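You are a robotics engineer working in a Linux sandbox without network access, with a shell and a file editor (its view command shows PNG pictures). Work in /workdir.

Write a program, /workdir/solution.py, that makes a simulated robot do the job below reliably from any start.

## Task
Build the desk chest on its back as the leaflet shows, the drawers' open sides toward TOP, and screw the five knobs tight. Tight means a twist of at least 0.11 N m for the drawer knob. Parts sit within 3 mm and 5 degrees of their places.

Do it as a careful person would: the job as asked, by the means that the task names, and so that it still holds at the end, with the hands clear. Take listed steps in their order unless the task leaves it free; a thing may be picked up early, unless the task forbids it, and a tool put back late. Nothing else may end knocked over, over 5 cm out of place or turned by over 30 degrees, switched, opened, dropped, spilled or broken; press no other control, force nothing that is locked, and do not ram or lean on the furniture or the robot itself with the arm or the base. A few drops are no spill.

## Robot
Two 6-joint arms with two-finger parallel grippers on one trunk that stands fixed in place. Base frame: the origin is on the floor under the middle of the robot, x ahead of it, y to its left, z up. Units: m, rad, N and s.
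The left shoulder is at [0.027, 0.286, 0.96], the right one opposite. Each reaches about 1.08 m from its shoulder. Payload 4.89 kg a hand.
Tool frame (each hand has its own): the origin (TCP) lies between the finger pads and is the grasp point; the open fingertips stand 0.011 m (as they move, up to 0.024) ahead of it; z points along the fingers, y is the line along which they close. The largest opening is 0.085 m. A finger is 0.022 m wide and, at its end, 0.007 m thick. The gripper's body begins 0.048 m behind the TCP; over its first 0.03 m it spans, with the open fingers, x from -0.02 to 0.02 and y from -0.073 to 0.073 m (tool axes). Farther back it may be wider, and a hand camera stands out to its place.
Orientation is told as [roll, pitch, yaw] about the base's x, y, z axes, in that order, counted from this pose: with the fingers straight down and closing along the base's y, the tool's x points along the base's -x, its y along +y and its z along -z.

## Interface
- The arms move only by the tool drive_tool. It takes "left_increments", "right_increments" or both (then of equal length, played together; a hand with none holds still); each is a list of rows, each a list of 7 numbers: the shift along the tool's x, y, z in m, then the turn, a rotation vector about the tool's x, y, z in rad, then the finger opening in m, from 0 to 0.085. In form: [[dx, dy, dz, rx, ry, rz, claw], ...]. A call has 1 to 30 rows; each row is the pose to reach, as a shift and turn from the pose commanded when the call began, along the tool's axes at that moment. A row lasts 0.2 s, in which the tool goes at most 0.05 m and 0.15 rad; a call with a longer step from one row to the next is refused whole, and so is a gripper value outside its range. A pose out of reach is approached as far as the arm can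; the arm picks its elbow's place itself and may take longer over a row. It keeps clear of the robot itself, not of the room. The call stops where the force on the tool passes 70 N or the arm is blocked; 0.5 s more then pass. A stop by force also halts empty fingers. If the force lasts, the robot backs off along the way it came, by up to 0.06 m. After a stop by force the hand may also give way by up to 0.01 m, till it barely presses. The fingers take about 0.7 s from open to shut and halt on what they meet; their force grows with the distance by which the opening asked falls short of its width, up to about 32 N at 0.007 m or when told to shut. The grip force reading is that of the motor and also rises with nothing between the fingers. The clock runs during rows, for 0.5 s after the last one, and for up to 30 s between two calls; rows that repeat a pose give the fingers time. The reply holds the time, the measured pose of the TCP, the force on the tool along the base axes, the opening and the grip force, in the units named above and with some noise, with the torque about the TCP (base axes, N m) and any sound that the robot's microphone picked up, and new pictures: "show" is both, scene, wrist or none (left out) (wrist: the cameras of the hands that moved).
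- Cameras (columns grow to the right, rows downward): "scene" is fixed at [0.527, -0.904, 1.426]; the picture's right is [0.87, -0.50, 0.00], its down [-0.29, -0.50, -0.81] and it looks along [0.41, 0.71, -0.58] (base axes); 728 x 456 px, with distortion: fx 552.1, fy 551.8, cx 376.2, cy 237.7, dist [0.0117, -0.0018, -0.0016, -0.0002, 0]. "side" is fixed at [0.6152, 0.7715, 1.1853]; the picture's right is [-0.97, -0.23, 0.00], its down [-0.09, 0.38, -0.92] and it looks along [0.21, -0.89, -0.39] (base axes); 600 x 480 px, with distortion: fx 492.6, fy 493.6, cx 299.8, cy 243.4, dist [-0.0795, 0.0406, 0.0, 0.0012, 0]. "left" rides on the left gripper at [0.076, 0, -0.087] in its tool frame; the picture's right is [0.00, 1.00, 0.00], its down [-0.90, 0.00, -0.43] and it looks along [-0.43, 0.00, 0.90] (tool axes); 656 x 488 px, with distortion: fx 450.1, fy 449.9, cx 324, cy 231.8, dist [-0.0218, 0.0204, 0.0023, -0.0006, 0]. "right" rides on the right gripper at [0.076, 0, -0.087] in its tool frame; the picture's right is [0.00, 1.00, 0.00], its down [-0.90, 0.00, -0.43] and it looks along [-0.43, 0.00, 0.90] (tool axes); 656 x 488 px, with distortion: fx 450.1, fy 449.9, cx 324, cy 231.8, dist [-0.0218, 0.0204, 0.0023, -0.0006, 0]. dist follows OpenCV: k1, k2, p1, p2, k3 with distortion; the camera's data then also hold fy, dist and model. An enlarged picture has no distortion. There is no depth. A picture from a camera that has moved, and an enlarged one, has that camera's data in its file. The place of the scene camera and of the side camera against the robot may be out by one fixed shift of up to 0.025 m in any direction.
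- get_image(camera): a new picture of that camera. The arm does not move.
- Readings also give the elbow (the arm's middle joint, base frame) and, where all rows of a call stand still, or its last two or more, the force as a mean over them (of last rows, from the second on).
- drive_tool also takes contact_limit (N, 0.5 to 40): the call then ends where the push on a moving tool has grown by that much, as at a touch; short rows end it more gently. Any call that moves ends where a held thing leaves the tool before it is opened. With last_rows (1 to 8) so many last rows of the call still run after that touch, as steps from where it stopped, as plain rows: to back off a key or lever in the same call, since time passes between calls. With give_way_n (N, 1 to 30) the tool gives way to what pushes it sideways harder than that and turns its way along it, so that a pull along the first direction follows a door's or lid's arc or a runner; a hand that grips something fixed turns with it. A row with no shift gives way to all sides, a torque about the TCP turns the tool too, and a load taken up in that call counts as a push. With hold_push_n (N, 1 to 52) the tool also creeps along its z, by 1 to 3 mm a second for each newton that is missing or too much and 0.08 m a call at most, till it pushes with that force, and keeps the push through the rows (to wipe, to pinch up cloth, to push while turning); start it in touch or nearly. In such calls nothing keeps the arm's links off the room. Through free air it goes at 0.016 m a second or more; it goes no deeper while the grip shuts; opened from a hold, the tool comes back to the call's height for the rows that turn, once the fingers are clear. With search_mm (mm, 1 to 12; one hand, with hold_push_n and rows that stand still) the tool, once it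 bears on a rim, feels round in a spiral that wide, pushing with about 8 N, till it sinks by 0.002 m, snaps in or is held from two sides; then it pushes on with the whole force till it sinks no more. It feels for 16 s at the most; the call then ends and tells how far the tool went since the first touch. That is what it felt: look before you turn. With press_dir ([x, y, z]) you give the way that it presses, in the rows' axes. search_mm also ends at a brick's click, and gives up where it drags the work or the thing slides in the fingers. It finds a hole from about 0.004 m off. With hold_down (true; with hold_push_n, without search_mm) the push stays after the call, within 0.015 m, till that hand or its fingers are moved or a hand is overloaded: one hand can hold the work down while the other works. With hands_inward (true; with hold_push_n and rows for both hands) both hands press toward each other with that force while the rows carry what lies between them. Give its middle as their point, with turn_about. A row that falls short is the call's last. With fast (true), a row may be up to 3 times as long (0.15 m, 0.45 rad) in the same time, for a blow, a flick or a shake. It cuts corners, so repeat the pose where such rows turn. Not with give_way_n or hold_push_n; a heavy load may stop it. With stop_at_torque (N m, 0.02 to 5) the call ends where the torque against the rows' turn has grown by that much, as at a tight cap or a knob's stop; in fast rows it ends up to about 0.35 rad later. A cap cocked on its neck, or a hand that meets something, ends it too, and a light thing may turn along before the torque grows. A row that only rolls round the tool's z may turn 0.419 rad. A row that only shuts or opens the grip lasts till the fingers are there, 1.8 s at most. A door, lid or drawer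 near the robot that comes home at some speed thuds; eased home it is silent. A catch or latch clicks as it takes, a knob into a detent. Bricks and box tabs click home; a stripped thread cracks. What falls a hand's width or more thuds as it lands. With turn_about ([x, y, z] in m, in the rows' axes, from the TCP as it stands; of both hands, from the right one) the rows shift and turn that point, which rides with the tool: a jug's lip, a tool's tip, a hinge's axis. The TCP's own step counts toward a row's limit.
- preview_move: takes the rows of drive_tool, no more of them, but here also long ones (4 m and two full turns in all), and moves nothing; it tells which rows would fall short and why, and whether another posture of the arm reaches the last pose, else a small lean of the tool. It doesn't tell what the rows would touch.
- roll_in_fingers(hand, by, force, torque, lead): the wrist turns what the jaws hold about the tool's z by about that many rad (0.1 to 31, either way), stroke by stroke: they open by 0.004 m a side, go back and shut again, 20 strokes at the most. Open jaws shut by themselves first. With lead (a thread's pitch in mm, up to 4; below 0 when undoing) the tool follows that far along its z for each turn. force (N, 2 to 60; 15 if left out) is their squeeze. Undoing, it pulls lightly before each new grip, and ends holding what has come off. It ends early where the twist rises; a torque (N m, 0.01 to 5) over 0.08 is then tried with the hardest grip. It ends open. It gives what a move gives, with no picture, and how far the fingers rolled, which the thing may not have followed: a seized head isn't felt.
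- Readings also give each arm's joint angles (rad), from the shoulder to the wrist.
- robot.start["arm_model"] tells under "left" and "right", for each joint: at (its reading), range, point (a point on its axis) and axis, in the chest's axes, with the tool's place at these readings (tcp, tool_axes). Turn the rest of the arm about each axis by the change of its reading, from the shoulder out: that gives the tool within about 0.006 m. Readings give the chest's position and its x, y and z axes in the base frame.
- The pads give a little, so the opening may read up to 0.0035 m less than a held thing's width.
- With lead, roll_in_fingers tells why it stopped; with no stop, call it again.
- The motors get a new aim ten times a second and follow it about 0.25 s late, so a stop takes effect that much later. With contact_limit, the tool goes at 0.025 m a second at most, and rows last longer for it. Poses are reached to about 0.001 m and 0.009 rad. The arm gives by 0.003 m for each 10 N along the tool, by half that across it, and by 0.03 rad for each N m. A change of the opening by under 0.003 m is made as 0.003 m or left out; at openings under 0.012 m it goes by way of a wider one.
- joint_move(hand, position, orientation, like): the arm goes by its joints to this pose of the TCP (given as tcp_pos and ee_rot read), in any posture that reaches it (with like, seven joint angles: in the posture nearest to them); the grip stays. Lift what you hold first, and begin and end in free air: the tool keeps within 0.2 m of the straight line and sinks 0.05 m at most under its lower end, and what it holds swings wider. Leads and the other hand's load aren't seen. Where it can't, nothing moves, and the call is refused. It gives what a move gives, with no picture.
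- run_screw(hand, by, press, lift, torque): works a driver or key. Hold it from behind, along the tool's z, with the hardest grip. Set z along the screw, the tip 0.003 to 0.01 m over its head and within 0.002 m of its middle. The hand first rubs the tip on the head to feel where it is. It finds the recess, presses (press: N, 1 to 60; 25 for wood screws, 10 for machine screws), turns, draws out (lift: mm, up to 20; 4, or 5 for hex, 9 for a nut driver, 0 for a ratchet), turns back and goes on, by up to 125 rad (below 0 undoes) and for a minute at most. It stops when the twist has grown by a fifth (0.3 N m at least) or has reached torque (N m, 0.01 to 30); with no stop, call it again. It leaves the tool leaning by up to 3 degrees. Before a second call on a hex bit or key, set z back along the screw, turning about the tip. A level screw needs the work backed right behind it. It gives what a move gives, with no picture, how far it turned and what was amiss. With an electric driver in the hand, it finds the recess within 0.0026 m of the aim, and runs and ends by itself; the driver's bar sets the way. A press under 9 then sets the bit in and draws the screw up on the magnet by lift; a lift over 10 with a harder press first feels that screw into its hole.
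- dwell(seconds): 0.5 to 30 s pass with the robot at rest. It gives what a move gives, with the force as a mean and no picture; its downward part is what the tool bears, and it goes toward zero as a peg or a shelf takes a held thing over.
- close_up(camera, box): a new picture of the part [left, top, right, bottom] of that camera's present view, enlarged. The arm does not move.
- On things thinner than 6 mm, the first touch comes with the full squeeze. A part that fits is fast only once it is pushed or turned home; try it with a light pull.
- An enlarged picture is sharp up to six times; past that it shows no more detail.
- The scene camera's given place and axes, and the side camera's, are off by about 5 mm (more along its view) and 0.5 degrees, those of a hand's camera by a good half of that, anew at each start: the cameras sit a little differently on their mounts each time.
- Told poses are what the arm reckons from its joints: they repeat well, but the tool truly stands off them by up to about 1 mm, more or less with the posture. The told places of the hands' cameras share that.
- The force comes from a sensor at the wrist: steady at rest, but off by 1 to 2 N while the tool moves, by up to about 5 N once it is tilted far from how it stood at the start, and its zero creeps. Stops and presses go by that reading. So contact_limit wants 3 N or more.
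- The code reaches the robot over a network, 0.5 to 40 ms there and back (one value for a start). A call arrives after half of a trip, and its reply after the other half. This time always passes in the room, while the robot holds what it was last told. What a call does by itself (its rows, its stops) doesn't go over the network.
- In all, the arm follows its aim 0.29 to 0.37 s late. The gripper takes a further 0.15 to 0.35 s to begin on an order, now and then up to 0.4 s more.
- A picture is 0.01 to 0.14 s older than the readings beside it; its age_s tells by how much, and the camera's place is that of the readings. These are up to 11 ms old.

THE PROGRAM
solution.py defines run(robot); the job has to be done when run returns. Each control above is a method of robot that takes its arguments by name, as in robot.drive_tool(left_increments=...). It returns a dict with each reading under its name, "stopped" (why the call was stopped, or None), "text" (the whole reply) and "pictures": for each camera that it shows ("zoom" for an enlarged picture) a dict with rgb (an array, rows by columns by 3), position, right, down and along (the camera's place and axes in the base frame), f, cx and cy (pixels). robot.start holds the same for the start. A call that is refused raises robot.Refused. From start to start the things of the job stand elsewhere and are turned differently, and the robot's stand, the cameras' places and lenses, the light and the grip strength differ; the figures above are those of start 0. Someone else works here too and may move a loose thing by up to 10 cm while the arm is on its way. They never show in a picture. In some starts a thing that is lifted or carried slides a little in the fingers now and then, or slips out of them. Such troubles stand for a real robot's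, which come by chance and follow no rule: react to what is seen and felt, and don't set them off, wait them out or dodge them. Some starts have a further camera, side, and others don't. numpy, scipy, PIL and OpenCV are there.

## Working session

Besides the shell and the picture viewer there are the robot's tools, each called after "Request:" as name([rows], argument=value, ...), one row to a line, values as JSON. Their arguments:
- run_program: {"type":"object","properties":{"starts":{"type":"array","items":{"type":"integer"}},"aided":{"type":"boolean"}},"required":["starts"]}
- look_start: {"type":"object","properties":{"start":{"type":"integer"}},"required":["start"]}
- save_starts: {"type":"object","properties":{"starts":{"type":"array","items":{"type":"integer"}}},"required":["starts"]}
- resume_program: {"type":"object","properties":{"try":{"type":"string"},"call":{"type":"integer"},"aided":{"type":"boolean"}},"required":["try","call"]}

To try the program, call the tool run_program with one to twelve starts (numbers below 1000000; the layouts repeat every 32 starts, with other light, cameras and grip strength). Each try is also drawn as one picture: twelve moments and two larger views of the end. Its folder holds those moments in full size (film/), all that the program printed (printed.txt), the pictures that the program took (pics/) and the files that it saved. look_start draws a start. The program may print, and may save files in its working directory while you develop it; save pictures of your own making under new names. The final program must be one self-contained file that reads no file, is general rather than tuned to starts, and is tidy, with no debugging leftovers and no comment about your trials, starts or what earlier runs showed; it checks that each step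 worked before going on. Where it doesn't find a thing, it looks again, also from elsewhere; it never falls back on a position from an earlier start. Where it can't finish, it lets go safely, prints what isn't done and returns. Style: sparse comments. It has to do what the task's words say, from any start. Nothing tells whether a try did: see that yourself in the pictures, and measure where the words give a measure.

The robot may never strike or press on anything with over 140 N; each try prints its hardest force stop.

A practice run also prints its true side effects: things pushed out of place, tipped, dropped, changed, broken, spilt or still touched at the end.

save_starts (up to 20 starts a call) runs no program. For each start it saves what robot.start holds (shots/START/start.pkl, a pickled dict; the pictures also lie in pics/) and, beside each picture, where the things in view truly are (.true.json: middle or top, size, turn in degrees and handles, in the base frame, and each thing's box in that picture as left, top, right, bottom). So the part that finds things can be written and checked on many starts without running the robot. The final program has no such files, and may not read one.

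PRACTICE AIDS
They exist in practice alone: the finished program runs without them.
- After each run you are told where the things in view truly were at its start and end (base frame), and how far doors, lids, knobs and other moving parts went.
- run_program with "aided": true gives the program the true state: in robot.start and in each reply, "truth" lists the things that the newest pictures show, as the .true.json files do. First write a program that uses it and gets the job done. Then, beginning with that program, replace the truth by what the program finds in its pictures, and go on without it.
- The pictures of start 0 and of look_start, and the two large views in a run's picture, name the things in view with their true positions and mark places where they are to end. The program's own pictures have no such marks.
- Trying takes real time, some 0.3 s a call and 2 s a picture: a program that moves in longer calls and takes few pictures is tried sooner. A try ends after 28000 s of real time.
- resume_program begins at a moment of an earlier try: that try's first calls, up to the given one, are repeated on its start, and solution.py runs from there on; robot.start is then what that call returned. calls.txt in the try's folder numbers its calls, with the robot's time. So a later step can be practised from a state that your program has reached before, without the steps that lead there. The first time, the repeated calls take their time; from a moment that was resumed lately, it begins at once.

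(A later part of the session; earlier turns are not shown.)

```bash
cd /workdir && cat src/c_vision.py
```

```text
# ---------------------------------------------------------------- pictures

BINS = 8


def redness(rgb):
    return (rgb[..., 0] - rgb[..., 1]) / (rgb[..., 0] + rgb[..., 1] + 10)


def yellowness(rgb):
    return (rgb[..., 1] - rgb[..., 2]) / (rgb[..., 1] + rgb[..., 2] + 10)


def sample(image, pixels):
    flat = pixels.reshape(-1, 2).astype(np.float32)
    rows = np.resize(flat, (len(flat) // 512 + 1, 512, 2))
    values = cv2.remap(image, rows[..., 0], rows[..., 1], cv2.INTER_LINEAR, borderMode=cv2.BORDER_REPLICATE)
    return values.reshape(-1, *image.shape[2:])[:len(flat)].reshape(pixels.shape[:-1] + image.shape[2:])


def told_pose(picture):
    axes = np.stack([picture["right"], picture["down"], picture["along"]], 1)
    return frame(picture["position"], Rotation.from_matrix(axes).as_rotvec())


class View:
    """A hand camera's picture, without distortion, and the poses of camera and tool in the station frame."""

    def __init__(self, picture, arm):
        self.focal = np.array([picture["f"], picture.get("fy", picture["f"])])
        self.middle = np.array([picture["cx"], picture["cy"]])
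        self.size = np.array(picture["rgb"].shape[1::-1])
        lens = np.c_[np.r_[np.diag(self.focal), [[0, 0]]], [*self.middle, 1]]
        maps = cv2.initUndistortRectifyMap(lens, np.array(picture.get("dist", [0.0] * 5)), None, lens, self.size, cv2.CV_32F)
        self.rgb = cv2.remap(picture["rgb"].astype(np.float32), *maps, cv2.INTER_CUBIC, borderMode=cv2.BORDER_REPLICATE).clip(0)
        self.told, self.cast = told_pose(picture), arm.cast
        self.locate(arm)
        centres, radii = hand_balls(arm.gap)
        self.fingers = np.zeros(self.size[::-1], np.uint8)
        for centre, radius in zip(carry(self.tool, centres[:-4]), radii):
            depth = (centre - self.eye) @ self.pose[:3, 2]
            if depth > 0.02:
                cv2.circle(self.fingers, self.project(centre).astype(int).tolist(), int((radius + 0.003) / depth * self.focal[0]), 1, -1)

    def locate(self, arm):
        self.pose = inv(arm.station) @ self.told @ arm.mount
        self.tool = inv(arm.station) @ self.told @ inv(arm.camera)

    @property
    def eye(self):
        return place(self.pose)

    def project(self, points, pose=None):
        pose = self.pose if pose is None else pose
        local = (np.asarray(points, float) - place(pose)) @ pose[:3, :3]
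        return local[..., :2] / np.maximum(local[..., 2:], 1e-3) * self.focal + self.middle

    def rays(self, pixels):
        return vectors(*np.moveaxis((pixels - self.middle) / self.focal, -1, 0), 1) @ self.pose[:3, :3].T

    def shows(self, points, border=3):
        pixels = self.project(points)
        return np.all((pixels >= border) & (pixels < self.size - border), -1) & (sample(self.fingers, pixels) == 0)

    def colours(self, points):
        return sample(self.rgb, self.project(points))

    def hues(self, rgb):
        """How much redder and how much yellower than the back panel the colours are."""
        return np.moveaxis(-np.diff(np.log(rgb + 5)) - self.cast, -1, 0)

    @cached_property
    def tones(self):
        """Brightness and two colour differences, on a logarithmic scale."""
        return np.log(self.rgb + 20) @ np.float32([[1 / 3, 1, 0.5], [1 / 3, -1, 0.5], [1 / 3, 0, -1]])

    @cached_property
    def contrast(self):
        """The strength of an edge at each pixel, from 0 to 255, for each direction that it may run in."""
        x, y = np.meshgrid(*[np.arange(-5, 6)] * 2)
        layers = []
        for angle in np.arange(BINS) * PI / BINS:
            along, across = x * math.cos(angle) + y * math.sin(angle), y * math.cos(angle) - x * math.sin(angle)
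            kernel = across * np.exp(-across ** 2 / 1.8 - along ** 2 / 10)
            layers.append(norm(cv2.filter2D(self.tones, -1, kernel * 2 / abs(kernel).sum()), axis=-1))
        layers = np.array(layers)
        layers *= np.clip(4 * layers / (layers.max(0) + 1e-6) - 2.4, 0, 1)
        return (255 * layers / (layers + 0.08)).astype(np.uint8)

    @cached_property
    def ridges(self):
        """The same, on the middle lines of the edges alone."""
        layers = []
        for k, layer in enumerate(self.contrast):
            across = [(1, 0), (1, -1), (0, 1), (1, 1)][round(k * 4 / BINS) % 4]
            beside = [np.roll(layer, np.multiply(across, way), (0, 1)) for way in (-1, 1)]
            layers.append(layer * (layer >= np.maximum(*beside)))
        return np.array(layers)

    @cached_property
    def segments(self):
        """The ends of the straight edges in the picture."""
        found = [cv2.createLineSegmentDetector().detect(np.clip(128 + 110 * (layer - np.median(layer)), 0, 255).astype(np.uint8))[0]
                 for layer in np.moveaxis(self.tones, -1, 0)[:2]]
        ends = np.concatenate([lines.reshape(-1, 2, 2) for lines in found if lines is not None] + [np.zeros((0, 2, 2))])
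        return ends[norm(ends[:, 1] - ends[:, 0], axis=1) > 12]


def direction_bin(along):
    return np.rint(np.arctan2(along[..., 1], along[..., 0]) * (BINS / PI)).astype(int) % BINS


class Sight:
    """A view together with what is known to stand in it, which hides other things and accounts for edges."""

    def __init__(self, view, known):
        self.view = view
        width, height = view.size
        self.depth = np.full((height // 2, width // 2), np.inf)
        rays = view.rays(vectors(np.arange(width // 2), np.arange(height // 2)[:, None]) * 2 + 0.5)
        for box in FIXTURES[1:] + [box for shape, T in known for box in shape.boxes(T)]:
            pixels = np.clip(view.project(corners(box)) / 2, 0, view.size // 2).astype(int)
            window = tuple(slice(low, high + 1) for low, high in zip(pixels.min(0)[::-1], pixels.max(0)[::-1]))
            self.depth[window] = np.minimum(self.depth[window], ray_hits(box, view.eye, rays[window]))
        self.depth[view.fingers[::2, ::2] > 0] = -1
        self.depth[:2], self.depth[-2:], self.depth[:, :2], self.depth[:, -2:] = -1, -1, -1, -1
        self.taken = np.zeros(view.contrast.shape, np.uint8)
        for shape, T in known:
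            pixels, along, seen = self.trace(shape.edges, T)
            for pixel, way in zip(pixels[seen], along[seen]):
                for k in direction_bin(way) + np.array([-1, 0, 1]):
                    cv2.line(self.taken[k % BINS], *np.rint([pixel - 2 * way, pixel + 2 * way]).astype(int).tolist(), 1, 3)

    def lookup(self, image, pixels, *layer):
        column, row = np.moveaxis(np.clip(np.rint(pixels), 0, np.array(image.shape[:-3:-1]) - 1).astype(int), -1, 0)
        return image[(*layer, row, column)]

    def in_front(self, pixels, depths):
        return (depths < self.lookup(self.depth, pixels / 2 - 0.25) + 0.004) & (depths > 0.02)

    def trace(self, edges, T):
        """Pixels of the edges' points, the way that a millimetre of edge runs there, and which points show."""
        view = self.view
        relative = inv(view.pose) @ T
        local, ways = carry(relative, edges[:, 0]), edges[:, 1] @ np.swapaxes(relative[..., :3, :3], -1, -2)
        depths = np.maximum(local[..., 2:], 1e-3)
        flat = local[..., :2] / depths
        pixels = flat * view.focal + view.middle
        along = (ways[..., :2] - flat * ways[..., 2:]) / depths * (view.focal / 1000)
        eye = np.einsum("...j,...jk->...k", view.eye - place(T), T[..., :3, :3])
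        facing = np.maximum(*(eye @ edges[:, k].T - np.sum(edges[:, 0] * edges[:, k], -1) for k in (2, 3)))
        return pixels, along, (facing > 0.04 * depths[..., 0]) & self.in_front(pixels, depths[..., 0])

    def spread(self, slack):
        """How well an edge that nothing known accounts for lies near each pixel, from 0 to 255."""
        fresh = (self.view.ridges >> self.taken).reshape(-1, self.view.size[0])
        wide = [cv2.dilate(fresh, cv2.getStructuringElement(cv2.MORPH_ELLIPSE, (2 * r + 1,) * 2)) for r in (slack - 1, slack)]
        return (wide[0] // 2 + wide[1] // 2).reshape(self.taken.shape)

    @cached_property
    def loose(self):
        return self.spread(3)

    @cached_property
    def tight(self):
        return self.spread(2)


class Scene:
    """Finds shapes in several views."""

    def __init__(self, views, known):
        self.sights = [Sight(view, known) for view in views]
        self.solids = FIXTURES[:-1] + [box for shape, T in known for box in shape.boxes(T)]

    def tally(self, edges, poses, maps="tight"):
        """For each pose, how much of the edges lies on edges in the pictures, and how much of them shows."""
        total, count = np.zeros((2,) + poses.shape[:-2])
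        for sight in self.sights:
            pixels, along, seen = sight.trace(edges, poses)
            weights = seen * np.minimum(norm(along, axis=-1), 1) / len(edges) / len(self.sights)
            total += np.sum(sight.lookup(getattr(sight, maps), pixels, direction_bin(along)) * weights, -1) / 255
            count += weights.sum(-1)
        return total, count

    def match(self, edges, poses, maps="tight"):
        total, count = self.tally(edges, poses, maps)
        return total / (count + 0.04)

    def tinted(self, shape, T):
        """The share of the shape's surface that has the right colour, for the worst of its colours."""
        shares = []
        for tint, points in shape.skin.items():
            right = [True, True]
            for sight in self.sights:
                pixels, _, seen = sight.trace(points, T)
                rgb = sample(sight.view.rgb, pixels[seen])
                right.extend(tint(*sight.view.hues(rgb[rgb[:, 0] < 245])))
            shares.append(np.mean(right))
        return min(shares)

    def score(self, shape, T):
        return self.match(shape.edges, T) * min(1, 0.4 + 0.75 * self.tinted(shape, T))

    def best(self, edges, poses, count, maps="loose"):
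        scores = np.concatenate([self.match(edges, part, maps) for part in np.array_split(poses, len(poses) // 2000 + 1)])
        return poses[np.argsort(-scores)[:count]]

    def refine(self, shape, T, freedom=(0.004,) * 3 + (0.05,) * 3, axes=np.eye(4), slacks=(5, 4, 3, 2, 1.5, 1.5)):
        """Draws the pose onto the nearest edges. The freedom is that of shifts and turns in axes fixed to the shape."""
        moved = np.zeros(6)
        for slack in slacks:
            offsets, rows, pivot = np.arange(-slack - 1, slack + 1.1, 0.5), [], T @ axes
            for sight in self.sights:
                view = sight.view
                pixels, along, seen = sight.trace(shape.edges, T)
                if not seen.any():
                    continue
                points, pixels, along = carry(T, shape.edges[seen, 0]), pixels[seen], along[seen]
                across = unit(along[:, ::-1] * (1, -1))
                spots = pixels[:, None] + offsets[:, None] * across[:, None]
                spots[..., 1] += direction_bin(along)[:, None] * view.size[1]
                profile = sample(view.contrast.reshape(-1, view.size[0]), spots) / 255
                left, here, right = profile[:, :-4], profile[:, 2:-2], profile[:, 4:]
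                merit = here * (here >= profile[:, 1:-3]) * (here > profile[:, 3:-1]) * np.exp(-0.5 * (offsets[2:-2] / slack) ** 2)
                at = np.arange(len(points)), merit.argmax(1)
                miss = offsets[2:-2][at[1]] + np.clip((right - left)[at] / (4 * here - 2 * left - 2 * right + 1e-6)[at], -0.5, 0.5)
                pull = vectors(*(across * view.focal).T, -np.sum(across * (pixels - view.middle), 1))
                pull = pull @ view.pose[:3, :3].T / ((points - view.eye) @ view.pose[:3, 2])[:, None] @ pivot[:3, :3]
                rows.append(np.c_[pull, np.cross(carry(inv(pivot), points), pull), miss, merit[at] ** 2])
            if not rows:
                break
            slopes, misses, merits = np.split(np.concatenate(rows), [6, 7], 1)
            stiffness, step = 4 / np.square(np.maximum(freedom, 1e-6)), np.zeros((6, 1))
            for width in (2, 0.7, 0.4, 0.3):
                weighted = slopes * merits / (1 + ((misses - slopes @ step) / (width * slack)) ** 2) ** 2
                step = np.linalg.solve(weighted.T @ slopes + np.diag(stiffness), weighted.T @ misses - (stiffness * moved)[:, None])
            moved += step[:, 0]
            T = pivot @ frame(*step.reshape(2, 3)) @ inv(axes)
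        return T

    def lines(self, centre, reach, count):
        """Straight edges in space, near the centre, on which the views agree."""
        sides = []
        for sight in self.sights:
            ends = sight.view.segments
            middles, bins = ends.mean(1), direction_bin(ends[:, 1] - ends[:, 0])
            rays = unit(sight.view.rays(ends))
            near = norm(np.cross(centre - sight.view.eye, unit(rays.sum(1))), axis=1) < reach + 0.05
            keep = near & (sight.lookup(sight.taken, middles, bins) == 0) & (sight.lookup(sight.depth, middles / 2) > 0)
            sides.append((sight.view.eye, rays[keep], unit(np.cross(rays[keep, 0], rays[keep, 1]))))
        found = [np.zeros((0, 2, 3))]
        for (eye, rays, planes), (other_eye, other_rays, other_planes) in itertools.permutations(sides, 2):
            lengths = (other_planes @ (other_eye - eye)) / (rays @ other_planes.T + 1e-9)
            ends = np.swapaxes(eye + lengths[..., None] * rays[:, :, None], 1, 2)
            inside = (norm(ends.mean(2) - centre, axis=-1) < reach) & (ends[..., 2].min(-1) > -0.004)
            mine, theirs = np.nonzero(inside & (abs(planes @ other_planes.T) < 0.97) & (ends[..., 2].max(-1) < 0.22))
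            ends = ends[mine, theirs]
            aim, span = unit(ends.mean(1) - other_eye), other_rays[theirs]
            found.append(ends[np.sum((aim - span[:, 0]) * (aim - span[:, 1]), 1) < 0])
        ends = np.concatenate(found)
        points = ends[:, :1] + np.linspace(0.1, 0.9, 6)[:, None] * (ends[:, 1:] - ends[:, :1])
        free = clearance(points[:, ::5, None], 0, self.solids + FIXTURES[-1:], 0.005).max(1) > 0.004
        ends, points, support = ends[free], points[free], np.zeros(free.sum())
        for sight in self.sights:
            pixels = sight.view.project(points)
            seen = sight.in_front(pixels, (points - sight.view.eye) @ sight.view.pose[:3, 2])
            values = sight.lookup(sight.tight, pixels, direction_bin(pixels[:, -1] - pixels[:, 0])[:, None]) / 255
            support += np.mean((np.minimum(values, 0.6) - 0.2) * seen, 1)
        lengths = norm(ends[:, 1] - ends[:, 0], axis=1)
        worth, lines = (support - 0.7) * np.sqrt(lengths) * (lengths < 0.26), []
        while len(lines) < count and len(worth) and worth.max() > 0:
            lines.append(ends[worth.argmax()])
            worth[np.minimum(*(norm(ends - line, axis=-1).max(1) for line in (lines[-1], lines[-1][::-1]))) < 0.008] = 0
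        return lines

    def fits(self, shape, poses):
        """Whether the shape would be clear of what is known."""
        return clearance(carry(poses, shape.core), 0, self.solids, 0.001) > -0.002

    def box_poses(self, shape, lines):
        """Poses of the shape's body with a corner at the end of a line and an edge along it."""
        poses, spin = [np.zeros((0, 4, 4))], frame(turn=np.arange(0, 2 * PI, 0.06)[:, None] * X)
        for a, b in lines + [line[::-1] for line in lines]:
            along = unit(b - a)
            side = unit(np.cross(along, Z if abs(along[2]) < 0.9 else X))
            corner = np.r_[np.c_[along, side, np.cross(along, side), a], [[0, 0, 0, 1]]]
            for order in itertools.permutations(range(3)):
                half = shape.body.half[list(order)]
                if 0.5 * half[0] < norm(b - a) < 2 * half[0] + 0.008:
                    inner = frame(half)
                    inner[:3, :3] = np.eye(3)[list(order)] * np.linalg.det(np.eye(3)[list(order)])
                    poses.append(corner @ spin @ inner)
        return np.concatenate(poses)

    def box_candidates(self, shape, lines):
        half = shape.body.half
        outline = np.array(prism_edges(rectangle(*2 * half[:2]), -half[2], half[2], half.max() / 3))
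        poses = self.box_poses(shape, lines)
        poses = self.best(outline, poses[place(poses)[:, 2] - abs(poses[:, 2, :3]) @ half > -0.005], 1500)
        poses = poses[self.fits(shape, poses @ inv(shape.body.pose))][:500]
        return (poses[:, None] @ shape.variants @ inv(shape.body.pose)).reshape(-1, 4, 4)

    def standing_drawers(self, shape, centre, reach):
        """Places where a brown front of that size lies at the height of a standing drawer."""
        step, (length, width, height) = 0.002, shape.body.half
        grid = level_grid((*centre[:2], DRAWER_HEIGHT - 0.002), reach, step)
        total, seen = np.zeros((2,) + grid.shape[:2], np.float32)
        for sight in self.sights:
            rgb, shown = sight.view.colours(grid), sight.view.shows(grid)
            total += np.clip((redness(rgb) - 0.6 * yellowness(rgb)) / 0.08, -0.2, 1) * shown
            seen += shown
        yaws, scores = np.arange(0, PI, PI / 36), []
        for yaw in yaws:
            x, y, _ = abs(np.moveaxis(carry(upright(0 * Z, -yaw), level_grid(0 * Z, 0.075, step)), -1, 0))
            beyond = np.maximum(x - length, y - width)
            rim, ring = (beyond > -0.010) & (beyond < -0.001), (beyond > 0.003) & (beyond < 0.011)
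            parts = [(0.5, beyond < 0), (0.5, rim), (-0.5, ring & (x > length)), (-0.5, ring & (y > width))]
            scores.append(cv2.filter2D(total / np.maximum(seen, 1), -1, sum(weight * mask / mask.sum() for weight, mask in parts)))
        spots, yaws = grid.reshape(-1, 3) * (1, 1, 0) + height * Z, yaws[np.argmax(scores, 0)].ravel()
        return [upright(spots[k], yaws[k]) for k in peaks((np.max(scores, 0) * (seen > 0)).ravel(), spots, 0.3, 0.05)]

    def brass_spots(self, centre, reach, top=0.125):
        """Places that look like brass in all views."""
        x, y = (np.arange(-r, r + 0.001, 0.005) for r in np.broadcast_to(reach, 2))
        spots = table(centre[0] + x, centre[1] + y, np.arange(0.0115, top, 0.005))
        votes, seen = np.zeros((2, len(spots)))
        for sight in self.sights:
            view = sight.view
            shiny = np.float32(brass(*view.hues(view.rgb)) | (view.rgb[..., 1] > 250))
            pixels = view.project(spots)
            shown = sight.in_front(pixels, (spots - view.eye) @ view.pose[:3, 2])
            blob = cv2.GaussianBlur(shiny, (0, 0), 5) - 0.7 * cv2.blur(shiny, (70, 70))
            votes, seen = votes + sight.lookup(blob, pixels) * shown, seen + shown
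        votes = votes / (seen + 0.7) * (clearance(spots[:, None], 0.007, self.solids, 0.001) > 0)
        return spots[list(itertools.islice(peaks(votes, spots, 0.2, 0.018), 10))]

    def knob_at(self, spot):
        """The pose of a knob near the spot: standing, on its head or lying, unless it is clearly none of these."""
        fits, shifts = [], frame(spot + table(*[(-0.003, 0, 0.003)] * 3))[:, None]
        for tilts, give in ((0,), 0), ((PI,), 0), ((1.33,), 0), (np.arange(1, 12) * PI / 12, 0.2):
            attitudes = [upright(0 * Z, yaw) @ frame(turn=tilt * Y) for tilt in tilts
                         for yaw in np.linspace(0, 2 * PI, 1 + round(24 * math.sin(tilt)), False)]
            for T in distinct(KNOB, self.best(KNOB.edges[::2], (shifts @ attitudes).reshape(-1, 4, 4), 100), 3):
                freedom = (0.004,) * 3 + (give, give, 0.2 * (len(attitudes) > 1))
                T = self.refine(KNOB, T, freedom, level_axes(T), (4, 3, 2, 1.5))
                fits.append((self.score(KNOB, T) - 0.3 * give, T))
        T = max(fits, key=lambda fit: fit[0])[1]
        return T @ upright(0 * Z, math.atan2(T[2, 1], T[2, 0]))

    def variant(self, shape, T):
        """The best fit among the ways that the shape can lie in the box that it fills at T."""
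        poses = [self.refine(shape, T @ shape.body.pose @ turn @ inv(shape.body.pose), slacks=(3, 2, 1.5, 1.5))
                 for turn in shape.variants]
        total, count = self.tally(shape.edges, np.array(poses))
        return poses[np.argmax(total * [min(1, 0.4 + 0.75 * self.tinted(shape, T)) for T in poses] - 0.35 * count)]

    def open_side(self, shape, T):
        """Counts the views that show a standing drawer open toward its -y, less those that show it open toward its +y."""
        votes, (length, width, top) = 0, shape.body.half
        middle, under = np.linspace(-1, 1, 15) * (length - 0.012), top - np.linspace(0.014, 0.022, 5)
        for sight in self.sights:
            eye = carry(inv(T), sight.view.eye)
            side, rim = np.sign(eye[1]), length - np.array([0.002, 0.003])
            patches = [carry(T, table(x, side * width, z)) for x, z in
                       ((middle, under), (middle, top - np.array([0.004, 0.005, 0.006])), (rim, under), (-rim, under))]
            points = np.concatenate(patches)
            if abs(eye[1]) > 0.3 * norm(eye) and sight.in_front(sight.view.project(points), (points - sight.view.eye) @ sight.view.pose[:3, 2]).all():
                inside, front, *rims = (math.log(np.median(sight.view.colours(patch)[:, 1]) + 5) for patch in patches)
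                votes -= side * (inside - min(rims) < -0.3 and inside - front < 0.75)
                votes += side * (inside - min(rims) > -0.12 and inside - front > 0.8)
        return votes

    def ranked(self, shape, poses):
        return sorted([(self.score(shape, T), T) for T in poses if self.fits(shape, T)], key=lambda pair: -pair[0])

    def search(self, shape, centre, reach, count=10):
        """Likely poses of the shape near the centre, each with its score, the best first."""
        if shape is KNOB:
            return self.ranked(KNOB, map(self.knob_at, self.brass_spots(centre, reach)))
        poses = self.box_candidates(shape, self.lines(centre, reach, 5 * count))
        poses = distinct(shape, self.best(shape.edges[::3], poses, len(poses)), count)
        return self.ranked(shape, [self.variant(shape, self.refine(shape, T)) for T in poses])


def level_axes(T):
    """Axes in the frame of T that are those of the station."""
    return inv(T) @ frame(place(T))


def peaks(scores, places, least, apart):
    scores = scores.copy()
    while scores.max() > least:
        best = scores.argmax()
        yield best
        scores[norm(places - places[best], axis=-1) < apart] = least


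def distinct(shape, poses, count):
    """The first few of the poses that are not nearly the same as one before them."""
    chosen = []
    while len(poses) and len(chosen) < count:
        chosen.append(poses[0])
        relative, half = inv(poses[0]) @ poses, shape.body.half
        swing = 0.012 * norm(relative[:, :3, 2] - Z, axis=1) if shape is KNOB else abs(abs(relative[:, :3, :3]) @ half - half).max(1)
        poses = poses[norm(place(relative), axis=1) + swing > 0.008]
    return chosen


def find_leaflet(views):
    """Finds the foot of the leaflet, then its sides."""
    scene, edges = Scene(views, []), LEAFLET.edges
    stance = frame(turn=0.52 * Y) @ upright(LEAFLET.body.half * Z, PI / 2)
    foot = edges[(edges[:, 0, 2] < -0.148) & (abs(edges[:, 0, 0]) < 0.12) & (edges[:, 0, 1] > 0)][::3]
    x, yaw = table(np.arange(0.11, 0.27, 0.0015), np.arange(-0.3, 0.3, 0.01)).T
    T, = scene.best(foot, upright(vectors(x, 0.08, 0), yaw) @ stance, 1)
    T, = scene.best(edges[(edges[:, 1, 2] == 1)][::3], T @ frame(np.arange(-0.2, 0.2, 0.001)[:, None] * X), 1)
    return scene.refine(LEAFLET, T)
```

```bash
cd /workdir && cat src/d_arm.py src/e_station.py
```

```text
# ---------------------------------------------------------------- the arms

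SLACK = 0.010  # the least by which the fingers open wider than what they take
BLANKET = block((-0.6, 0.6), (-0.9, 0.9), (-0.1, 0.1))  # an empty hand travels over all that may stand on the bench
DETOURS = [(0, 0), (-0.04, 0), (-0.1, 0), (-0.2, 0), (-0.3, 0), (-0.1, 0.1), (-0.1, -0.1), (0, 0.1), (0, -0.1), (0.06, 0)]


def camera_pose(target, distance, heading, dip):
    """The pose of the tool from which its camera looks at the target."""
    along = np.array([math.cos(heading) * math.cos(dip), math.sin(heading) * math.cos(dip), -math.sin(dip)])
    return tool(target - along * distance, heading, dip + 0.444 - PI / 2) @ frame((-0.076, 0, 0.087))


def backed(T, by=0.05):
    return T @ frame(-by * Z)


class Arm:
    """Hold is the pose of the tool in the frame of its load; failed lists poses at which a step did not work."""

    def __init__(self, robot, name):
        self.robot, self.name = robot, name
        self.side = 1 if name == "left" else -1
        self.shoulder = np.array([0.06, 0.42 * self.side, 0.96])
        self.station, self.mount, self.offset, self.cast = frame((0.85, 0, 0.74)), np.eye(4), np.eye(4), np.zeros(2)
        self.claw, self.failed = OPEN, []
        self.load = self.hold = self.width = None
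        self.read(robot.start)
        self.aim, self.camera = self.told, inv(self.told) @ told_pose(robot.start["pictures"][name])

    def read(self, reply):
        self.reply = reply
        self.told = tool(reply[self.name + "_tcp_pos"], *reply[self.name + "_ee_rot"][::-1]) @ self.offset
        self.force = self.station[:3, :3].T @ reply[self.name + "_force"]
        self.moment = self.station[:3, :3].T @ reply[self.name + "_moment"]
        self.gap = reply[self.name + "_opening"]

    def correct(self, by):
        self.offset, self.told, self.aim, self.camera = self.offset @ by, self.told @ by, self.aim @ by, inv(by) @ self.camera

    @property
    def pose(self):
        return inv(self.station) @ self.told

    @property
    def goal(self):
        return inv(self.station) @ self.aim

    @property
    def base(self):
        return carry(inv(self.station), self.shoulder)

    def heading(self, point):
        return math.atan2(point[1] - self.base[1], point[0] - self.base[0])

    def posture(self, T):
        """The reach to spare (-1 where a joint is out of its range), the last joint's angle, the wrist's three joints."""
        T = self.station @ T
        wrist = place(T) - 0.242 * T[..., :3, 2] - self.shoulder
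        offset = self.side * np.arcsin(0.134 / np.maximum(norm(wrist[..., :2], axis=-1), 0.2))
        azimuth = np.arctan2(wrist[..., 1], wrist[..., 0]) + offset
        across = vectors(-np.sin(azimuth), np.cos(azimuth), 0)
        link = np.cross(T[..., :3, 2], across)
        spin = np.arctan2(*(-np.sum(T[..., :3, k] * link, -1) for k in (1, 0)))
        knee = wrist - 0.1 * unit(link)
        joints = np.stack([wrist, knee, knee + self.side * 0.134 * across], -2)
        spare = 0.817 - norm(joints[..., 2, :], axis=-1)
        able = (norm(link, axis=-1) > 0.4) & (abs(spin) < 2.9) & (spare < 0.52) & (self.side * wrist[..., 1] > -0.7)
        return np.where(able, spare, -1), spin, carry(inv(self.station), joints + self.shoulder)

    def spare(self, T):
        return self.posture(T)[0]

    def balls(self, T, gap, slack=0.0):
        centres, radii = hand_balls(gap, slack)
        return np.concatenate([carry(T, centres), self.posture(T)[2]], -2), np.r_[radii, [0.062] * 3]

    def room(self, T, gap, boxes, slack=0.0, far=0.02):
        return clearance(*self.balls(T, gap, slack), boxes, far)

    def drive(self, poses, claw=None, **options):
        """Runs through the poses. Tells whether a touch ended the move."""
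        claws = np.broadcast_to(self.claw if claw is None else claw, len(poses))
        self.claw = claws[-1]
        for first in range(0, len(poses), 30):
            steps = self.offset @ inv(self.goal) @ np.array(poses[first:first + 30]) @ inv(self.offset)
            rows = np.round(np.c_[place(steps), turn_of(steps), claws[first:first + 30]], 4)
            self.read(self.robot.drive_tool(**{self.name + "_increments": rows.tolist()}, **options))
            start, self.aim = self.aim, self.aim @ inv(self.offset) @ frame(rows[-1, :3], rows[-1, 3:6]) @ self.offset
            why = self.reply["stopped"]
            if why and "as far along as the tool got" in why:
                way = unit(place(self.aim) - place(start))
                self.aim = frame(way * (way @ (place(self.told) - place(self.aim)))) @ self.aim
                return True
            if why:
                self.aim = self.told
                if self.load and ("left the tool" in why or self.gap < self.width - 0.004):
                    self.lose_load()
                if "torque grew" in why:
                    return True
                raise Trouble(f"the {self.name} arm stopped: {why}")
        if norm(place(self.told) - place(self.aim)) > 0.02:
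            self.aim = self.told
            raise Trouble(f"the {self.name} arm fell short")
        return False

    def lose_load(self):
        thing, self.load = self.load, None
        thing.pose, thing.lost = self.pose @ inv(self.hold), True
        self.grip(self.width + SLACK)
        self.move(backed(self.goal), step=0.02)
        raise Dropped(f"a {thing.shape.name} slipped out of the fingers")

    def move(self, *poses, step=0.04, swing=0.13, stay=0, **options):
        path = [self.goal]
        for T in poses:
            path.extend(between(path[-1], T, step, swing))
        return self.drive(path[1:] + path[-1:] * stay, **options)

    def grip(self, claw):
        self.drive([self.goal], claw=min(claw, OPEN))

    def rest(self, rows=4):
        """Stands still, for steady readings."""
        self.drive([self.goal] * rows)

    def settle(self, T, lever=0.05):
        """Moves to T and takes out what the joints fall short of it."""
        self.move(T)
        for attempt in range(5):
            miss = inv(T) @ self.pose
            if math.hypot(norm(place(miss)), lever * norm(turn_of(miss))) < 0.0008 + 0.0001 * attempt:
                break
            self.aim = self.told
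            self.move(T)

    def route(self, start, end, boxes, load=None):
        """A way over the boxes, or None. A load, given as points in the tool frame, is carried as low as may be."""
        step, margin = (0.04, 0.03) if load is None else (0.02, 0.025)
        routes = []
        for (x, y), turns in itertools.product(DETOURS, (0, 1, -1)):
            stops = [start, shifted(start, x, y), shifted(end, x, y), end]
            legs = [between(a, b, step, 0.125, n) for a, b, n in zip(stops, stops[1:], (0, turns, 0))]
            path = np.concatenate([[start], *legs, [end]] if x or y else [[start], legs[1], [end]])
            if self.spare(path[1:]).min() < -0.1:
                continue
            if load is not None:
                path[:, 2, 3] = min(start[2, 3], end[2, 3])
            centres, radii = self.balls(path, OPEN if load is None else self.width)
            if load is None:
                needed = path[:, 2, 3] + headroom(centres, radii, boxes + [BLANKET], margin)
            else:
                centres, radii = np.concatenate([centres, carry(path, load)], 1), np.r_[radii, [0.004] * len(load)]
                needed = path[:, 2, 3] + headroom(centres, radii, boxes, margin)
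            needed[[0, -2]] = np.maximum(needed[[0, -2]], (start[2, 3], end[2, 3]))
            count = np.arange(len(path))
            path[:, 2, 3] = np.max(needed - 0.04 * np.maximum(abs(count[:, None] - count) - 0.5, 0), 1)
            path[-1] = end
            if self.spare(path[1:]).min() >= min(0.002, self.spare(start) - 0.003) and needed.max() < 0.75:
                if load is None:
                    return path
                middles = carry(path, load.mean(0))
                off_bench = clearance(middles[:, None] * (1, 1, 0), 0, [BENCH]) > 0
                routes.append((np.sum(0.02 + carry(path, load)[..., 2].min(1) + off_bench), len(routes), path))
        return min(routes)[2] if routes else None

    def travel(self, end, boxes, **options):
        load = self.load and carry(inv(self.hold), self.load.shape.core)
        path = self.route(self.goal, end, boxes, load)
        if path is None:
            raise Trouble(f"the {self.name} arm has no way to {np.round(place(end), 3)}")
        self.move(*path[int(np.allclose(path[0], self.goal)):], step=0.048, swing=0.14, **options)
        lag = inv(self.aim) @ self.told
        self.aim = self.aim @ frame(0.3 * place(lag), 0.3 * turn_of(lag))

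    def look(self):
        return View(self.robot.get_image(camera=self.name)["pictures"][self.name], self)


# ---------------------------------------------------------------- the station

SCREWS = np.array([(-0.0048 + a * 0.028, b * 0.1506, 0.0096) for a in (-1, 1) for b in (-1, 1)]
                  + [(0.0028 + a * 0.1041, b * 0.038, 0.0096) for a in (-1, 1) for b in (-1, 1)]
                  + [(-0.0148, 0.197, 0.0185), (-0.0148, 0.443, 0.0185), (-0.1928, 0.197, 0.0185)])


def spot_station(view):
    """Where the back panel lies between its red stops, with the rack to its left; a pose and a score."""
    step = 0.003
    grid = level_grid((0, 0, PANEL_TOP), (0.45, 0.6), step)
    seen = view.shows(grid)
    rgb = view.colours(grid)
    picture = np.dstack([np.clip(redness(rgb), -0.1, 0.3) * 3, np.log(rgb[..., 0] + 20) * 0.5]).astype(np.float32)
    picture[~seen] = np.median(picture[seen], 0)
    best = (0, None)
    for yaw in np.arange(-0.4, 0.41, 0.025):
        x, y, _ = np.moveaxis(carry(upright((0, 0, 0), -yaw), level_grid((0, 0, 0), (0.14, 0.21), step)), -1, 0)
        model = np.zeros(x.shape + (2,), np.float32)
        model[(abs(x - 0.0028) < 0.114) & (abs(y) < 0.048)] = (1, 0.15)
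        model[(abs(x + 0.0048) < 0.038) & (abs(y) < 0.16)] = (1, 0.15)
        model[(abs(x - 0.0028) < 0.0935) & (abs(y) < 0.14)] = (0.35, 0.45)
        model[(x < 0.145) & (y > 0.185)] = (1, 0)
        scores = cv2.matchTemplate(picture, model, cv2.TM_CCOEFF_NORMED)
        i, j = np.unravel_index(scores.argmax(), scores.shape)
        if scores[i, j] > best[0]:
            best = scores[i, j], upright((*grid[i + x.shape[0] // 2, j + x.shape[1] // 2, :2], 0), yaw)
    return best


def find_screw(view, spot, within):
    """The pixel of a grey screw head on red near the spot, if one shows."""
    if not view.shows(spot, 12):
        return None
    step = 0.00025
    grid = level_grid(spot, within + 0.006, step)
    red = redness(view.colours(grid))
    radius = norm(level_grid((0, 0, 0), 0.006, step), axis=-1)
    ring, head = (radius > 0.004) & (radius < 0.0058), radius < 0.0032
    scores = cv2.filter2D(red, -1, (ring / ring.sum() - head / head.sum()).astype(np.float32))
    scores[norm(grid - spot, axis=-1) > within] = 0
    if scores.max() < 0.1:
        return None
    centre = grid[np.unravel_index(scores.argmax(), scores.shape)]
    for _ in range(4):
        radius = norm(grid - centre, axis=-1)
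        around = red[(radius > 0.0045) & (radius < 0.006)]
        contrast = np.median(around) - np.median(red[radius < 0.0025])
        if around.std() >= 0.25 * contrast:
            return None
        weights = np.clip(((np.median(around) - red) / contrast - 0.25) * 2, 0, 1) * (radius < 0.005)
        centre = np.tensordot(weights, grid, 2) / weights.sum()
    return view.project(centre)


def tool_offset(views):
    """How the tool truly stands off its told pose, as the open pads show it in the mean of the pictures."""
    view = copy.copy(views[-1])
    view.rgb, view.fingers = np.mean([view.rgb for view in views], 0), 0 * view.fingers
    scene = Scene([view], [])
    T, = scene.best(PADS.edges[::2], view.tool @ frame(table(*[np.arange(-4, 5) * 0.0012] * 3)), 1)
    T = scene.refine(PADS, T, (0.003,) * 3 + (0,) * 3, slacks=(4, 3, 2, 1.5))
    return inv(view.tool) @ T if scene.match(PADS.edges, T) > 0.5 else np.eye(4)


def fit_frames(arm, views, within):
    """Fits the station's pose and the camera's seat on the hand to the screws. Gives the count of good ones."""
    sightings = []
    for view in views:
        found = [(screw, find_screw(view, screw, within)) for screw in SCREWS]
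        found = [pair for pair in found if pair[1] is not None]
        if found:
            sightings.append((view, *map(np.array, zip(*found))))
    if not sightings:
        return 0
    start = np.r_[place(arm.mount), turn_of(arm.mount), place(arm.station), turn_of(arm.station)]
    usual = np.r_[np.zeros(6), start[6:9], 0, 0, start[11]]
    spread = np.array([0.004] * 3 + [0.006] * 3 + [0.03, 0.03, 0.01, 0.002, 0.002, 0.05])

    def misses(p):
        mount, back = frame(p[:3], p[3:6]), inv(frame(p[6:9], p[9:]))
        errors = [view.project(screws, back @ view.told @ mount) - pixels for view, screws, pixels in sightings]
        return np.r_[np.concatenate(errors).ravel(), 0.5 * (p - usual) / spread]

    fit = least_squares(misses, start, x_scale=0.001, loss="soft_l1", f_scale=0.5)
    arm.mount, arm.station = frame(fit.x[:3], fit.x[3:6]), frame(fit.x[6:9], fit.x[9:])
    for view in views:
        view.locate(arm)
    return int(np.sum(norm(fit.fun[:-12].reshape(-1, 2), axis=1) < 1))


def colour_cast(views):
    """The hues of the bare back panel."""
    panel = level_grid(PANEL_TOP * Z, (0.07, 0.1), 0.02)
    rgb = np.concatenate([view.colours(panel[view.shows(panel)]) for view in views])
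    return np.median(views[0].hues(rgb[rgb[:, 0] <= max(245, np.median(rgb[:, 0]))]), 1)
```

```bash
cd /workdir && cat src/f_plan.py
```

```text
# ---------------------------------------------------------------- holds and plans

PAD = table(np.linspace(-0.009, 0.009, 5), 0, -np.arange(0.0015, 0.036, 0.004))
QUARTER_TURNS = frame(turn=PI / 2 * np.array([0 * X, X, -X, Y, -Y, 2 * X]))
EXTRA_MOVE = 1.0

Grip = namedtuple("Grip", "arm pose hold width tool")
Plan = namedtuple("Plan", "cost take put seat meeting", defaults=(None, None))


class Holds(namedtuple("Holds", "pose width lever cost")):
    """Poses of the tool on a shape; the lever leads from the pads to the shape's middle, in the tool's axes."""

    def some(self, index):
        return Holds(*(field[index] for field in self))

    def varied(self, costs, count):
        """The cheapest holds, none much like another."""
        costs, chosen = costs.copy(), []
        while len(chosen) < count and costs.min() < np.inf:
            chosen.append(costs.argmin())
            costs[norm(self.pose - self.pose[chosen[-1]], axis=1) @ (2, 0, 6, 60) < 1] = np.inf
        return np.array(chosen, int)


def holds_at(poses, width, touches, costs):
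    levers = -np.einsum("...j,...jk->...k", touches, poses[:, :3, :3])
    return Holds(poses, np.full(len(poses), width), levers, costs + np.zeros(len(poses)))


def pinches(shape, box, axis):
    """The holds with the pads on the two faces of the box that lie across the axis."""
    axes = box.pose.copy()
    axes[:3, :3] = np.roll(axes[:3, :3], 1 - axis, 1)
    half = np.roll(box.half, 1 - axis)
    width, steps = 2 * half[1], np.clip(half / 5, 0.002, 0.02)
    u, v = (step * np.arange(-n, n + 1) for step, n in zip(steps[::2], ((half + 0.008) // steps)[::2]))
    u, v, angle, flip = table(u, v, np.arange(48) * PI / 24, (0, PI)).T
    tips = axes @ frame(vectors(u, 0, v), vectors(0, angle, 0)) @ upright(0 * Z, flip)
    centres, radii = hand_balls(width, SLACK)
    tips = tips[clearance(carry(backed(tips, fingertip(width)), centres), radii, shape.solids, 0.01) > min(0.002, (OPEN - width) / 2 - 0.001)]
    touching = [clearance(carry(tips, PAD + way * (half[1] - 0.001) * Y)[..., None, :], 0, shape.solids, 0.001) < 0 for way in (-1, 1)]
    share = np.sqrt(touching[0].mean(1) * touching[1].mean(1))
    keep = share > 0.06
    weights = (touching[0] | touching[1])[keep, :, None]
    touches = np.sum(carry(tips[keep], PAD) * weights, 1) / weights.sum(1)
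    return holds_at(backed(tips[keep], fingertip(width)), width, touches, 0.15 / share[keep] + 2 * (width > OPEN - SLACK) + 0.5 * (box is not shape.body))


def stud_holds():
    """A corner of each pad on the stud of a drawer."""
    yaw, pitch = table(np.arange(24) * PI / 12, np.r_[-11:-3, 4:12] / 10).T
    corner = vectors(0.0025 * (1 / np.tan(pitch) - np.tan(pitch)), 0, DRAWER_HEIGHT / 2 + 0.001)
    poses = upright(0 * Z, yaw) @ tool(corner, 0, pitch) @ frame(vectors(0.011 * np.sign(pitch), 0, -fingertip(0.006)))
    return holds_at(poses, 0.006, DRAWER_HEIGHT / 2 * Z, 2)


def knob_hold(pitch, aside=0.0, bite=0.006):
    return tool(0.0035 * Z, 0, pitch) @ frame(vectors(aside, 0, bite - fingertip(KNOB_WIDTH)))


@lru_cache
def holds_of(shape):
    if shape is KNOB:
        pitch, aside, bite = table(np.arange(-31, 32) / 10, np.arange(-2, 3) * 0.003, (0.004, 0.006, 0.009)).T
        return holds_at(knob_hold(pitch, aside, bite), KNOB_WIDTH, 0.0035 * Z, 100 * abs(aside) + 0.3 * (bite != 0.006))
    groups = [pinches(shape, shape.body, axis) for axis in range(3) if 2 * shape.body.half[axis] < OPEN + 1e-6]
    if shape in DRAWERS:
        groups += [pinches(shape, wall, wall.half.argmin()) for wall in shape.solids[:-1] if wall.half.argmin() != 1] + [stud_holds()]
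    return Holds(*map(np.concatenate, zip(*groups)))


def effort(tools, levers, room):
    """The cost of a tilted hand, a low camera, a load off its middle and little room."""
    overhang = norm(np.einsum("...jk,...k->...j", tools[..., :2, :3], levers), axis=-1)
    tilt = np.arccos(np.clip(-tools[..., 2, 2], -1, 1))
    costs = tilt ** 2 + np.minimum(tools[..., 2, 0], 0) ** 2 + 150 * overhang ** 2 + 0.0012 / np.clip(room, 0.001, 0.02)
    return np.where(room > 0.0012, costs, np.inf)


@lru_cache
def rests_of(shape):
    """The poses in which the shape can be set down, and what each hold costs in each of them on an open bench."""
    holds, poses, costs = holds_of(shape), [], []
    centres, radii = hand_balls(holds.width, SLACK)
    for turn in QUARTER_TURNS:
        size = abs(turn[:3, :3]) @ shape.body.half
        T = shifted(turn, z=size[2])
        if size[2] < 9 * size.min() and min(corners(box)[:, 2].min() for box in shape.boxes(T)) > -0.001:
            tools = T @ holds.pose
            room = np.min(carry(tools, centres)[..., 2] - radii, 1)
            poses.append(T)
            costs.append(effort(tools, holds.lever, room * (tools[:, 2, 2] < -0.25)) + 0.04 * size[2] / size.min())
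    return np.array(poses), np.array(costs)


def raised(tools, by):
    return shifted(tools, z=np.maximum(by, 0.16 - tools[..., 2, 3]))


def leaning(tools, lean):
    """The tool's poses on a board that is tipped toward the robot, to be within reach."""
    tipped = frame(turn=-lean * Y) @ tools
    tipped[..., :3, 3] = place(tools) - 0.04 * lean * X
    return tipped


def strain(arm, tools, holds, boxes, lift=0.0, fall=0.0):
    """What it costs the arm to work at each pose; the load may be let go as far over its place as it may fall."""
    costs = np.full(tools.shape[:-2], np.inf)
    at = np.array(np.nonzero(tools[..., 2, 2] < 0.1))
    T = tools[tuple(at)]
    spare = np.minimum.reduce([arm.spare(T), arm.spare(raised(backed(T), 0)), arm.spare(shifted(T, z=lift))])
    at, T, spare = at[:, spare > 0.005], T[spare > 0.005], spare[spare > 0.005]
    centres, radii = arm.balls(T, holds.width[at[-1]], SLACK)
    rise = headroom(centres, radii, boxes, 0.003, 0.004, fall) if fall > 0.004 else np.zeros(len(T))
    room = clearance(centres + rise[:, None, None] * Z, radii, boxes, 0.02) * (rise <= fall)
    shun = sum(3 * (norm(T - tried, axis=1) @ (1, 0, 3, 50) < 1) for tried in arm.failed)
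    costs[tuple(at)] = effort(T, holds.lever[at[-1]], room) + 0.004 / spare + 0.02 * arm.posture(T)[1] ** 2 + 8 * rise + shun
    return costs


def ready(shape, T):
    """Drawers and knobs go in only from where they stand upright, as only then are they seen well enough."""
    return T[..., 2, 2] > (0.97 if shape is KNOB or shape in DRAWERS else -2)


class Planner:
    """Chooses how to get a thing into one of the seats: at once, from hand to hand, or by way of a free spot."""

    def __init__(self, bench, thing, seats):
        self.bench, self.thing, self.seats = bench, thing, seats
        self.shape, self.holds, self.boxes = thing.shape, holds_of(thing.shape), bench.boxes(thing)
        self.takes = {arm: self.ways_to_take(arm) for arm in bench.arms}
        self.puts = {arm: np.array([self.put_costs(arm, seat) + 0.3 * rank for rank, seat in enumerate(seats)]) for arm in bench.arms}

    def ways_to_take(self, arm):
        """For each hold: the cost, the thing's pose in the likeness that suits best, and the tool's pose."""
        poses = self.thing.pose @ (SPINS if self.shape is KNOB else self.shape.turns)
        tools = poses[:, None] @ self.holds.pose
        turned_over = 0.5 * (np.arange(len(poses))[:, None] > 0) * (self.shape is not KNOB)
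        costs = strain(arm, tools, self.holds, self.boxes, 0.04) + turned_over
        if self.shape in BOARDS and abs(self.thing.pose[0, 1]) > 0.95:
            for lean in np.arange(0.04, 0.3, 0.03):
                if costs.min() > 2 + 20 * lean:
                    tipped = leaning(poses[:, None] @ self.holds.pose, lean)
                    others = strain(arm, tipped, self.holds, self.boxes, 0.04) + turned_over + 20 * lean
                    tools[others < costs], costs = tipped[others < costs], np.minimum(others, costs)
        best = costs.argmin(0), np.arange(costs.shape[1])
        return costs[best] + self.holds.cost, poses[best[0]], tools[best]

    def put_costs(self, arm, seat):
        if self.shape is not KNOB:
            tools = seat.pose @ self.holds.pose
            costs = strain(arm, tools, self.holds, self.boxes, self.shape.guide + 0.025, self.shape.guide / 3)
            slack_grip = 160 * self.shape.body.half.max() * self.holds.cost ** 2
            return np.where((tools[:, 2, 2] < -0.4) & (self.holds.width > 0.008), costs + slack_grip, np.inf)
        costs = np.full(len(self.holds.cost), np.inf)
        for k in np.nonzero((self.holds.cost == 0) & (self.holds.pose[:, 2, 2] < -0.69) & (self.holds.pose[:, 0, 2] >= 0))[0]:
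            low, high = sweep(arm, seat.pose, self.holds.pose[k], self.boxes)
            if high - low > 1.2:
                costs[k] = 1.5 / (high - low)
        return costs

    def take(self, arm, k):
        _, poses, tools = self.takes[arm]
        return Grip(arm, poses[k], self.holds.pose[k], self.holds.width[k], tools[k])

    def grip_at(self, arm, k, pose):
        return Grip(arm, pose, self.holds.pose[k], self.holds.width[k], pose @ self.holds.pose[k])

    def direct(self):
        for arm in self.bench.arms:
            costs = self.takes[arm][0] + self.puts[arm]
            n, k = np.unravel_index(costs.argmin(), costs.shape)
            if ready(self.shape, self.thing.pose):
                yield Plan(costs[n, k], self.take(arm, k), self.grip_at(arm, k, self.seats[n].pose), self.seats[n])

    def by_way_of_bench(self):
        holds, (rests, rest_costs) = self.holds, rests_of(self.shape)
        puts = {arm: costs.min(0) + holds.cost for arm, costs in self.puts.items()}
        last = np.where(ready(self.shape, rests), np.min(rest_costs + np.minimum(*puts.values()), 1), np.inf)
        to_come = np.minimum(last, 20)
        for _ in range(3):
            to_come = np.minimum(to_come, [np.min(costs + rest_costs + holds.cost + to_come[:, None]) + EXTRA_MOVE for costs in rest_costs])
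        options = [(self.takes[arm][0] + rest_costs[n] + to_come[n], arm, n) for arm in self.bench.arms for n in range(len(rests))]
        for hoped, arm, n in sorted(options, key=lambda option: option[0].min())[:4]:
            first = holds.varied(hoped, 5)
            poses, costs = self.bench.free_spots(self.thing, rests[n])
            if not len(first) or not len(poses):
                continue
            costs = costs[:, None] + strain(arm, poses[:, None] @ holds.pose[first], holds.some(first), self.boxes, 0.04) + self.takes[arm][0][first]
            poses, costs = poses[costs.min(1) < np.inf], costs[costs.min(1) < np.inf]
            after = np.full(len(poses), 30 if last[n] <= to_come[n] else to_come[n], float)
            for other, put in puts.items():
                second = holds.varied(rest_costs[n] + put, 8)
                if len(second) and last[n] <= to_come[n]:
                    again = strain(other, poses[:, None] @ holds.pose[second], holds.some(second), self.boxes, 0.04) + put[second]
                    after = np.minimum(after, again.min(1))
            if len(poses):
                costs += after[:, None] + EXTRA_MOVE
                spot, k = np.unravel_index(costs.argmin(), costs.shape)
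                yield Plan(costs[spot, k], self.take(arm, first[k]), self.grip_at(arm, first[k], poses[spot]))

    def hand_to_hand(self):
        holds, middle = self.holds, np.mean([arm.base for arm in self.bench.arms], 0)
        x, z, yaw, tilt = table((0.58, 0.66), (0.13, 0.17, 0.21), np.arange(8) * PI / 4, (0, 0.8, -0.8)).T
        meetings = upright(vectors(middle[0] + x, middle[1], z), yaw) @ frame(turn=vectors(tilt, 0, 0))
        meetings = meetings[clearance(carry(meetings, self.shape.core), 0, self.boxes) > 0.03]
        for giver, taker in itertools.permutations(self.bench.arms):
            puts = self.puts[taker].min(0) + holds.cost
            first, second = holds.varied(self.takes[giver][0], 12), holds.varied(puts, 60)
            if not (len(first) and len(second) and len(meetings)):
                continue
            tools = meetings[:, None] @ holds.pose[first], meetings[:, None] @ holds.pose[second]
            gives = strain(giver, tools[0], holds.some(first), self.boxes) + self.takes[giver][0][first]
            gets = strain(taker, tools[1], holds.some(second), self.boxes) + puts[second]
            costs = gives[:, :, None] + gets[:, None] + 10 * meetings[:, 2, 3, None, None]
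            for m, a, b in np.transpose(np.unravel_index(np.argsort(costs, None)[:20000], costs.shape)):
                if costs[m, a, b] == np.inf:
                    break
                one, radii = giver.balls(tools[0][m, a], holds.width[first[a]], 0.02)
                other, _ = taker.balls(tools[1][m, b], holds.width[second[b]], 0.02)
                apart = norm(one[:, None] - other, axis=-1) - radii[:, None] - radii
                if apart.min() > 0.02 and giver.side * (one[-3, 1] - other[-3, 1]) > 0.25:
                    seat = self.seats[self.puts[taker][:, second[b]].argmin()]
                    yield Plan(costs[m, a, b] + EXTRA_MOVE, self.take(giver, first[a]), self.grip_at(taker, second[b], seat.pose), seat, meetings[m])
                    break

    def best(self, aside=False):
        plans = []
        for ways, enough in [(self.by_way_of_bench, 0)] if aside else [(self.direct, 4), (self.by_way_of_bench, 9), (self.hand_to_hand, 0)]:
            if ways != self.hand_to_hand or self.shape is SIDE or self.shape in BOARDS:
                plans += [plan for plan in ways() if plan.cost < np.inf]
            if any(plan.cost < enough for plan in plans):
                break
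        return min(plans, key=lambda plan: plan.cost, default=None)


def sweep(arm, seat, hold, boxes):
    """The widest range of yaws through which the hand can turn a knob that sits there."""
    yaws = arm.heading(place(seat)) + np.arange(-2.7, 2.71, 0.15)
    tools = upright(place(seat), yaws) @ hold
    free = (np.minimum(arm.spare(tools), arm.spare(shifted(tools, z=0.03))) > 0.01) & (arm.room(tools, KNOB_WIDTH, boxes, SLACK) > 0.002)
    run = max((list(run) for able, run in itertools.groupby(range(len(yaws)), free.__getitem__) if able), key=len, default=[0])
    return yaws[run[0]], yaws[run[-1]]
```

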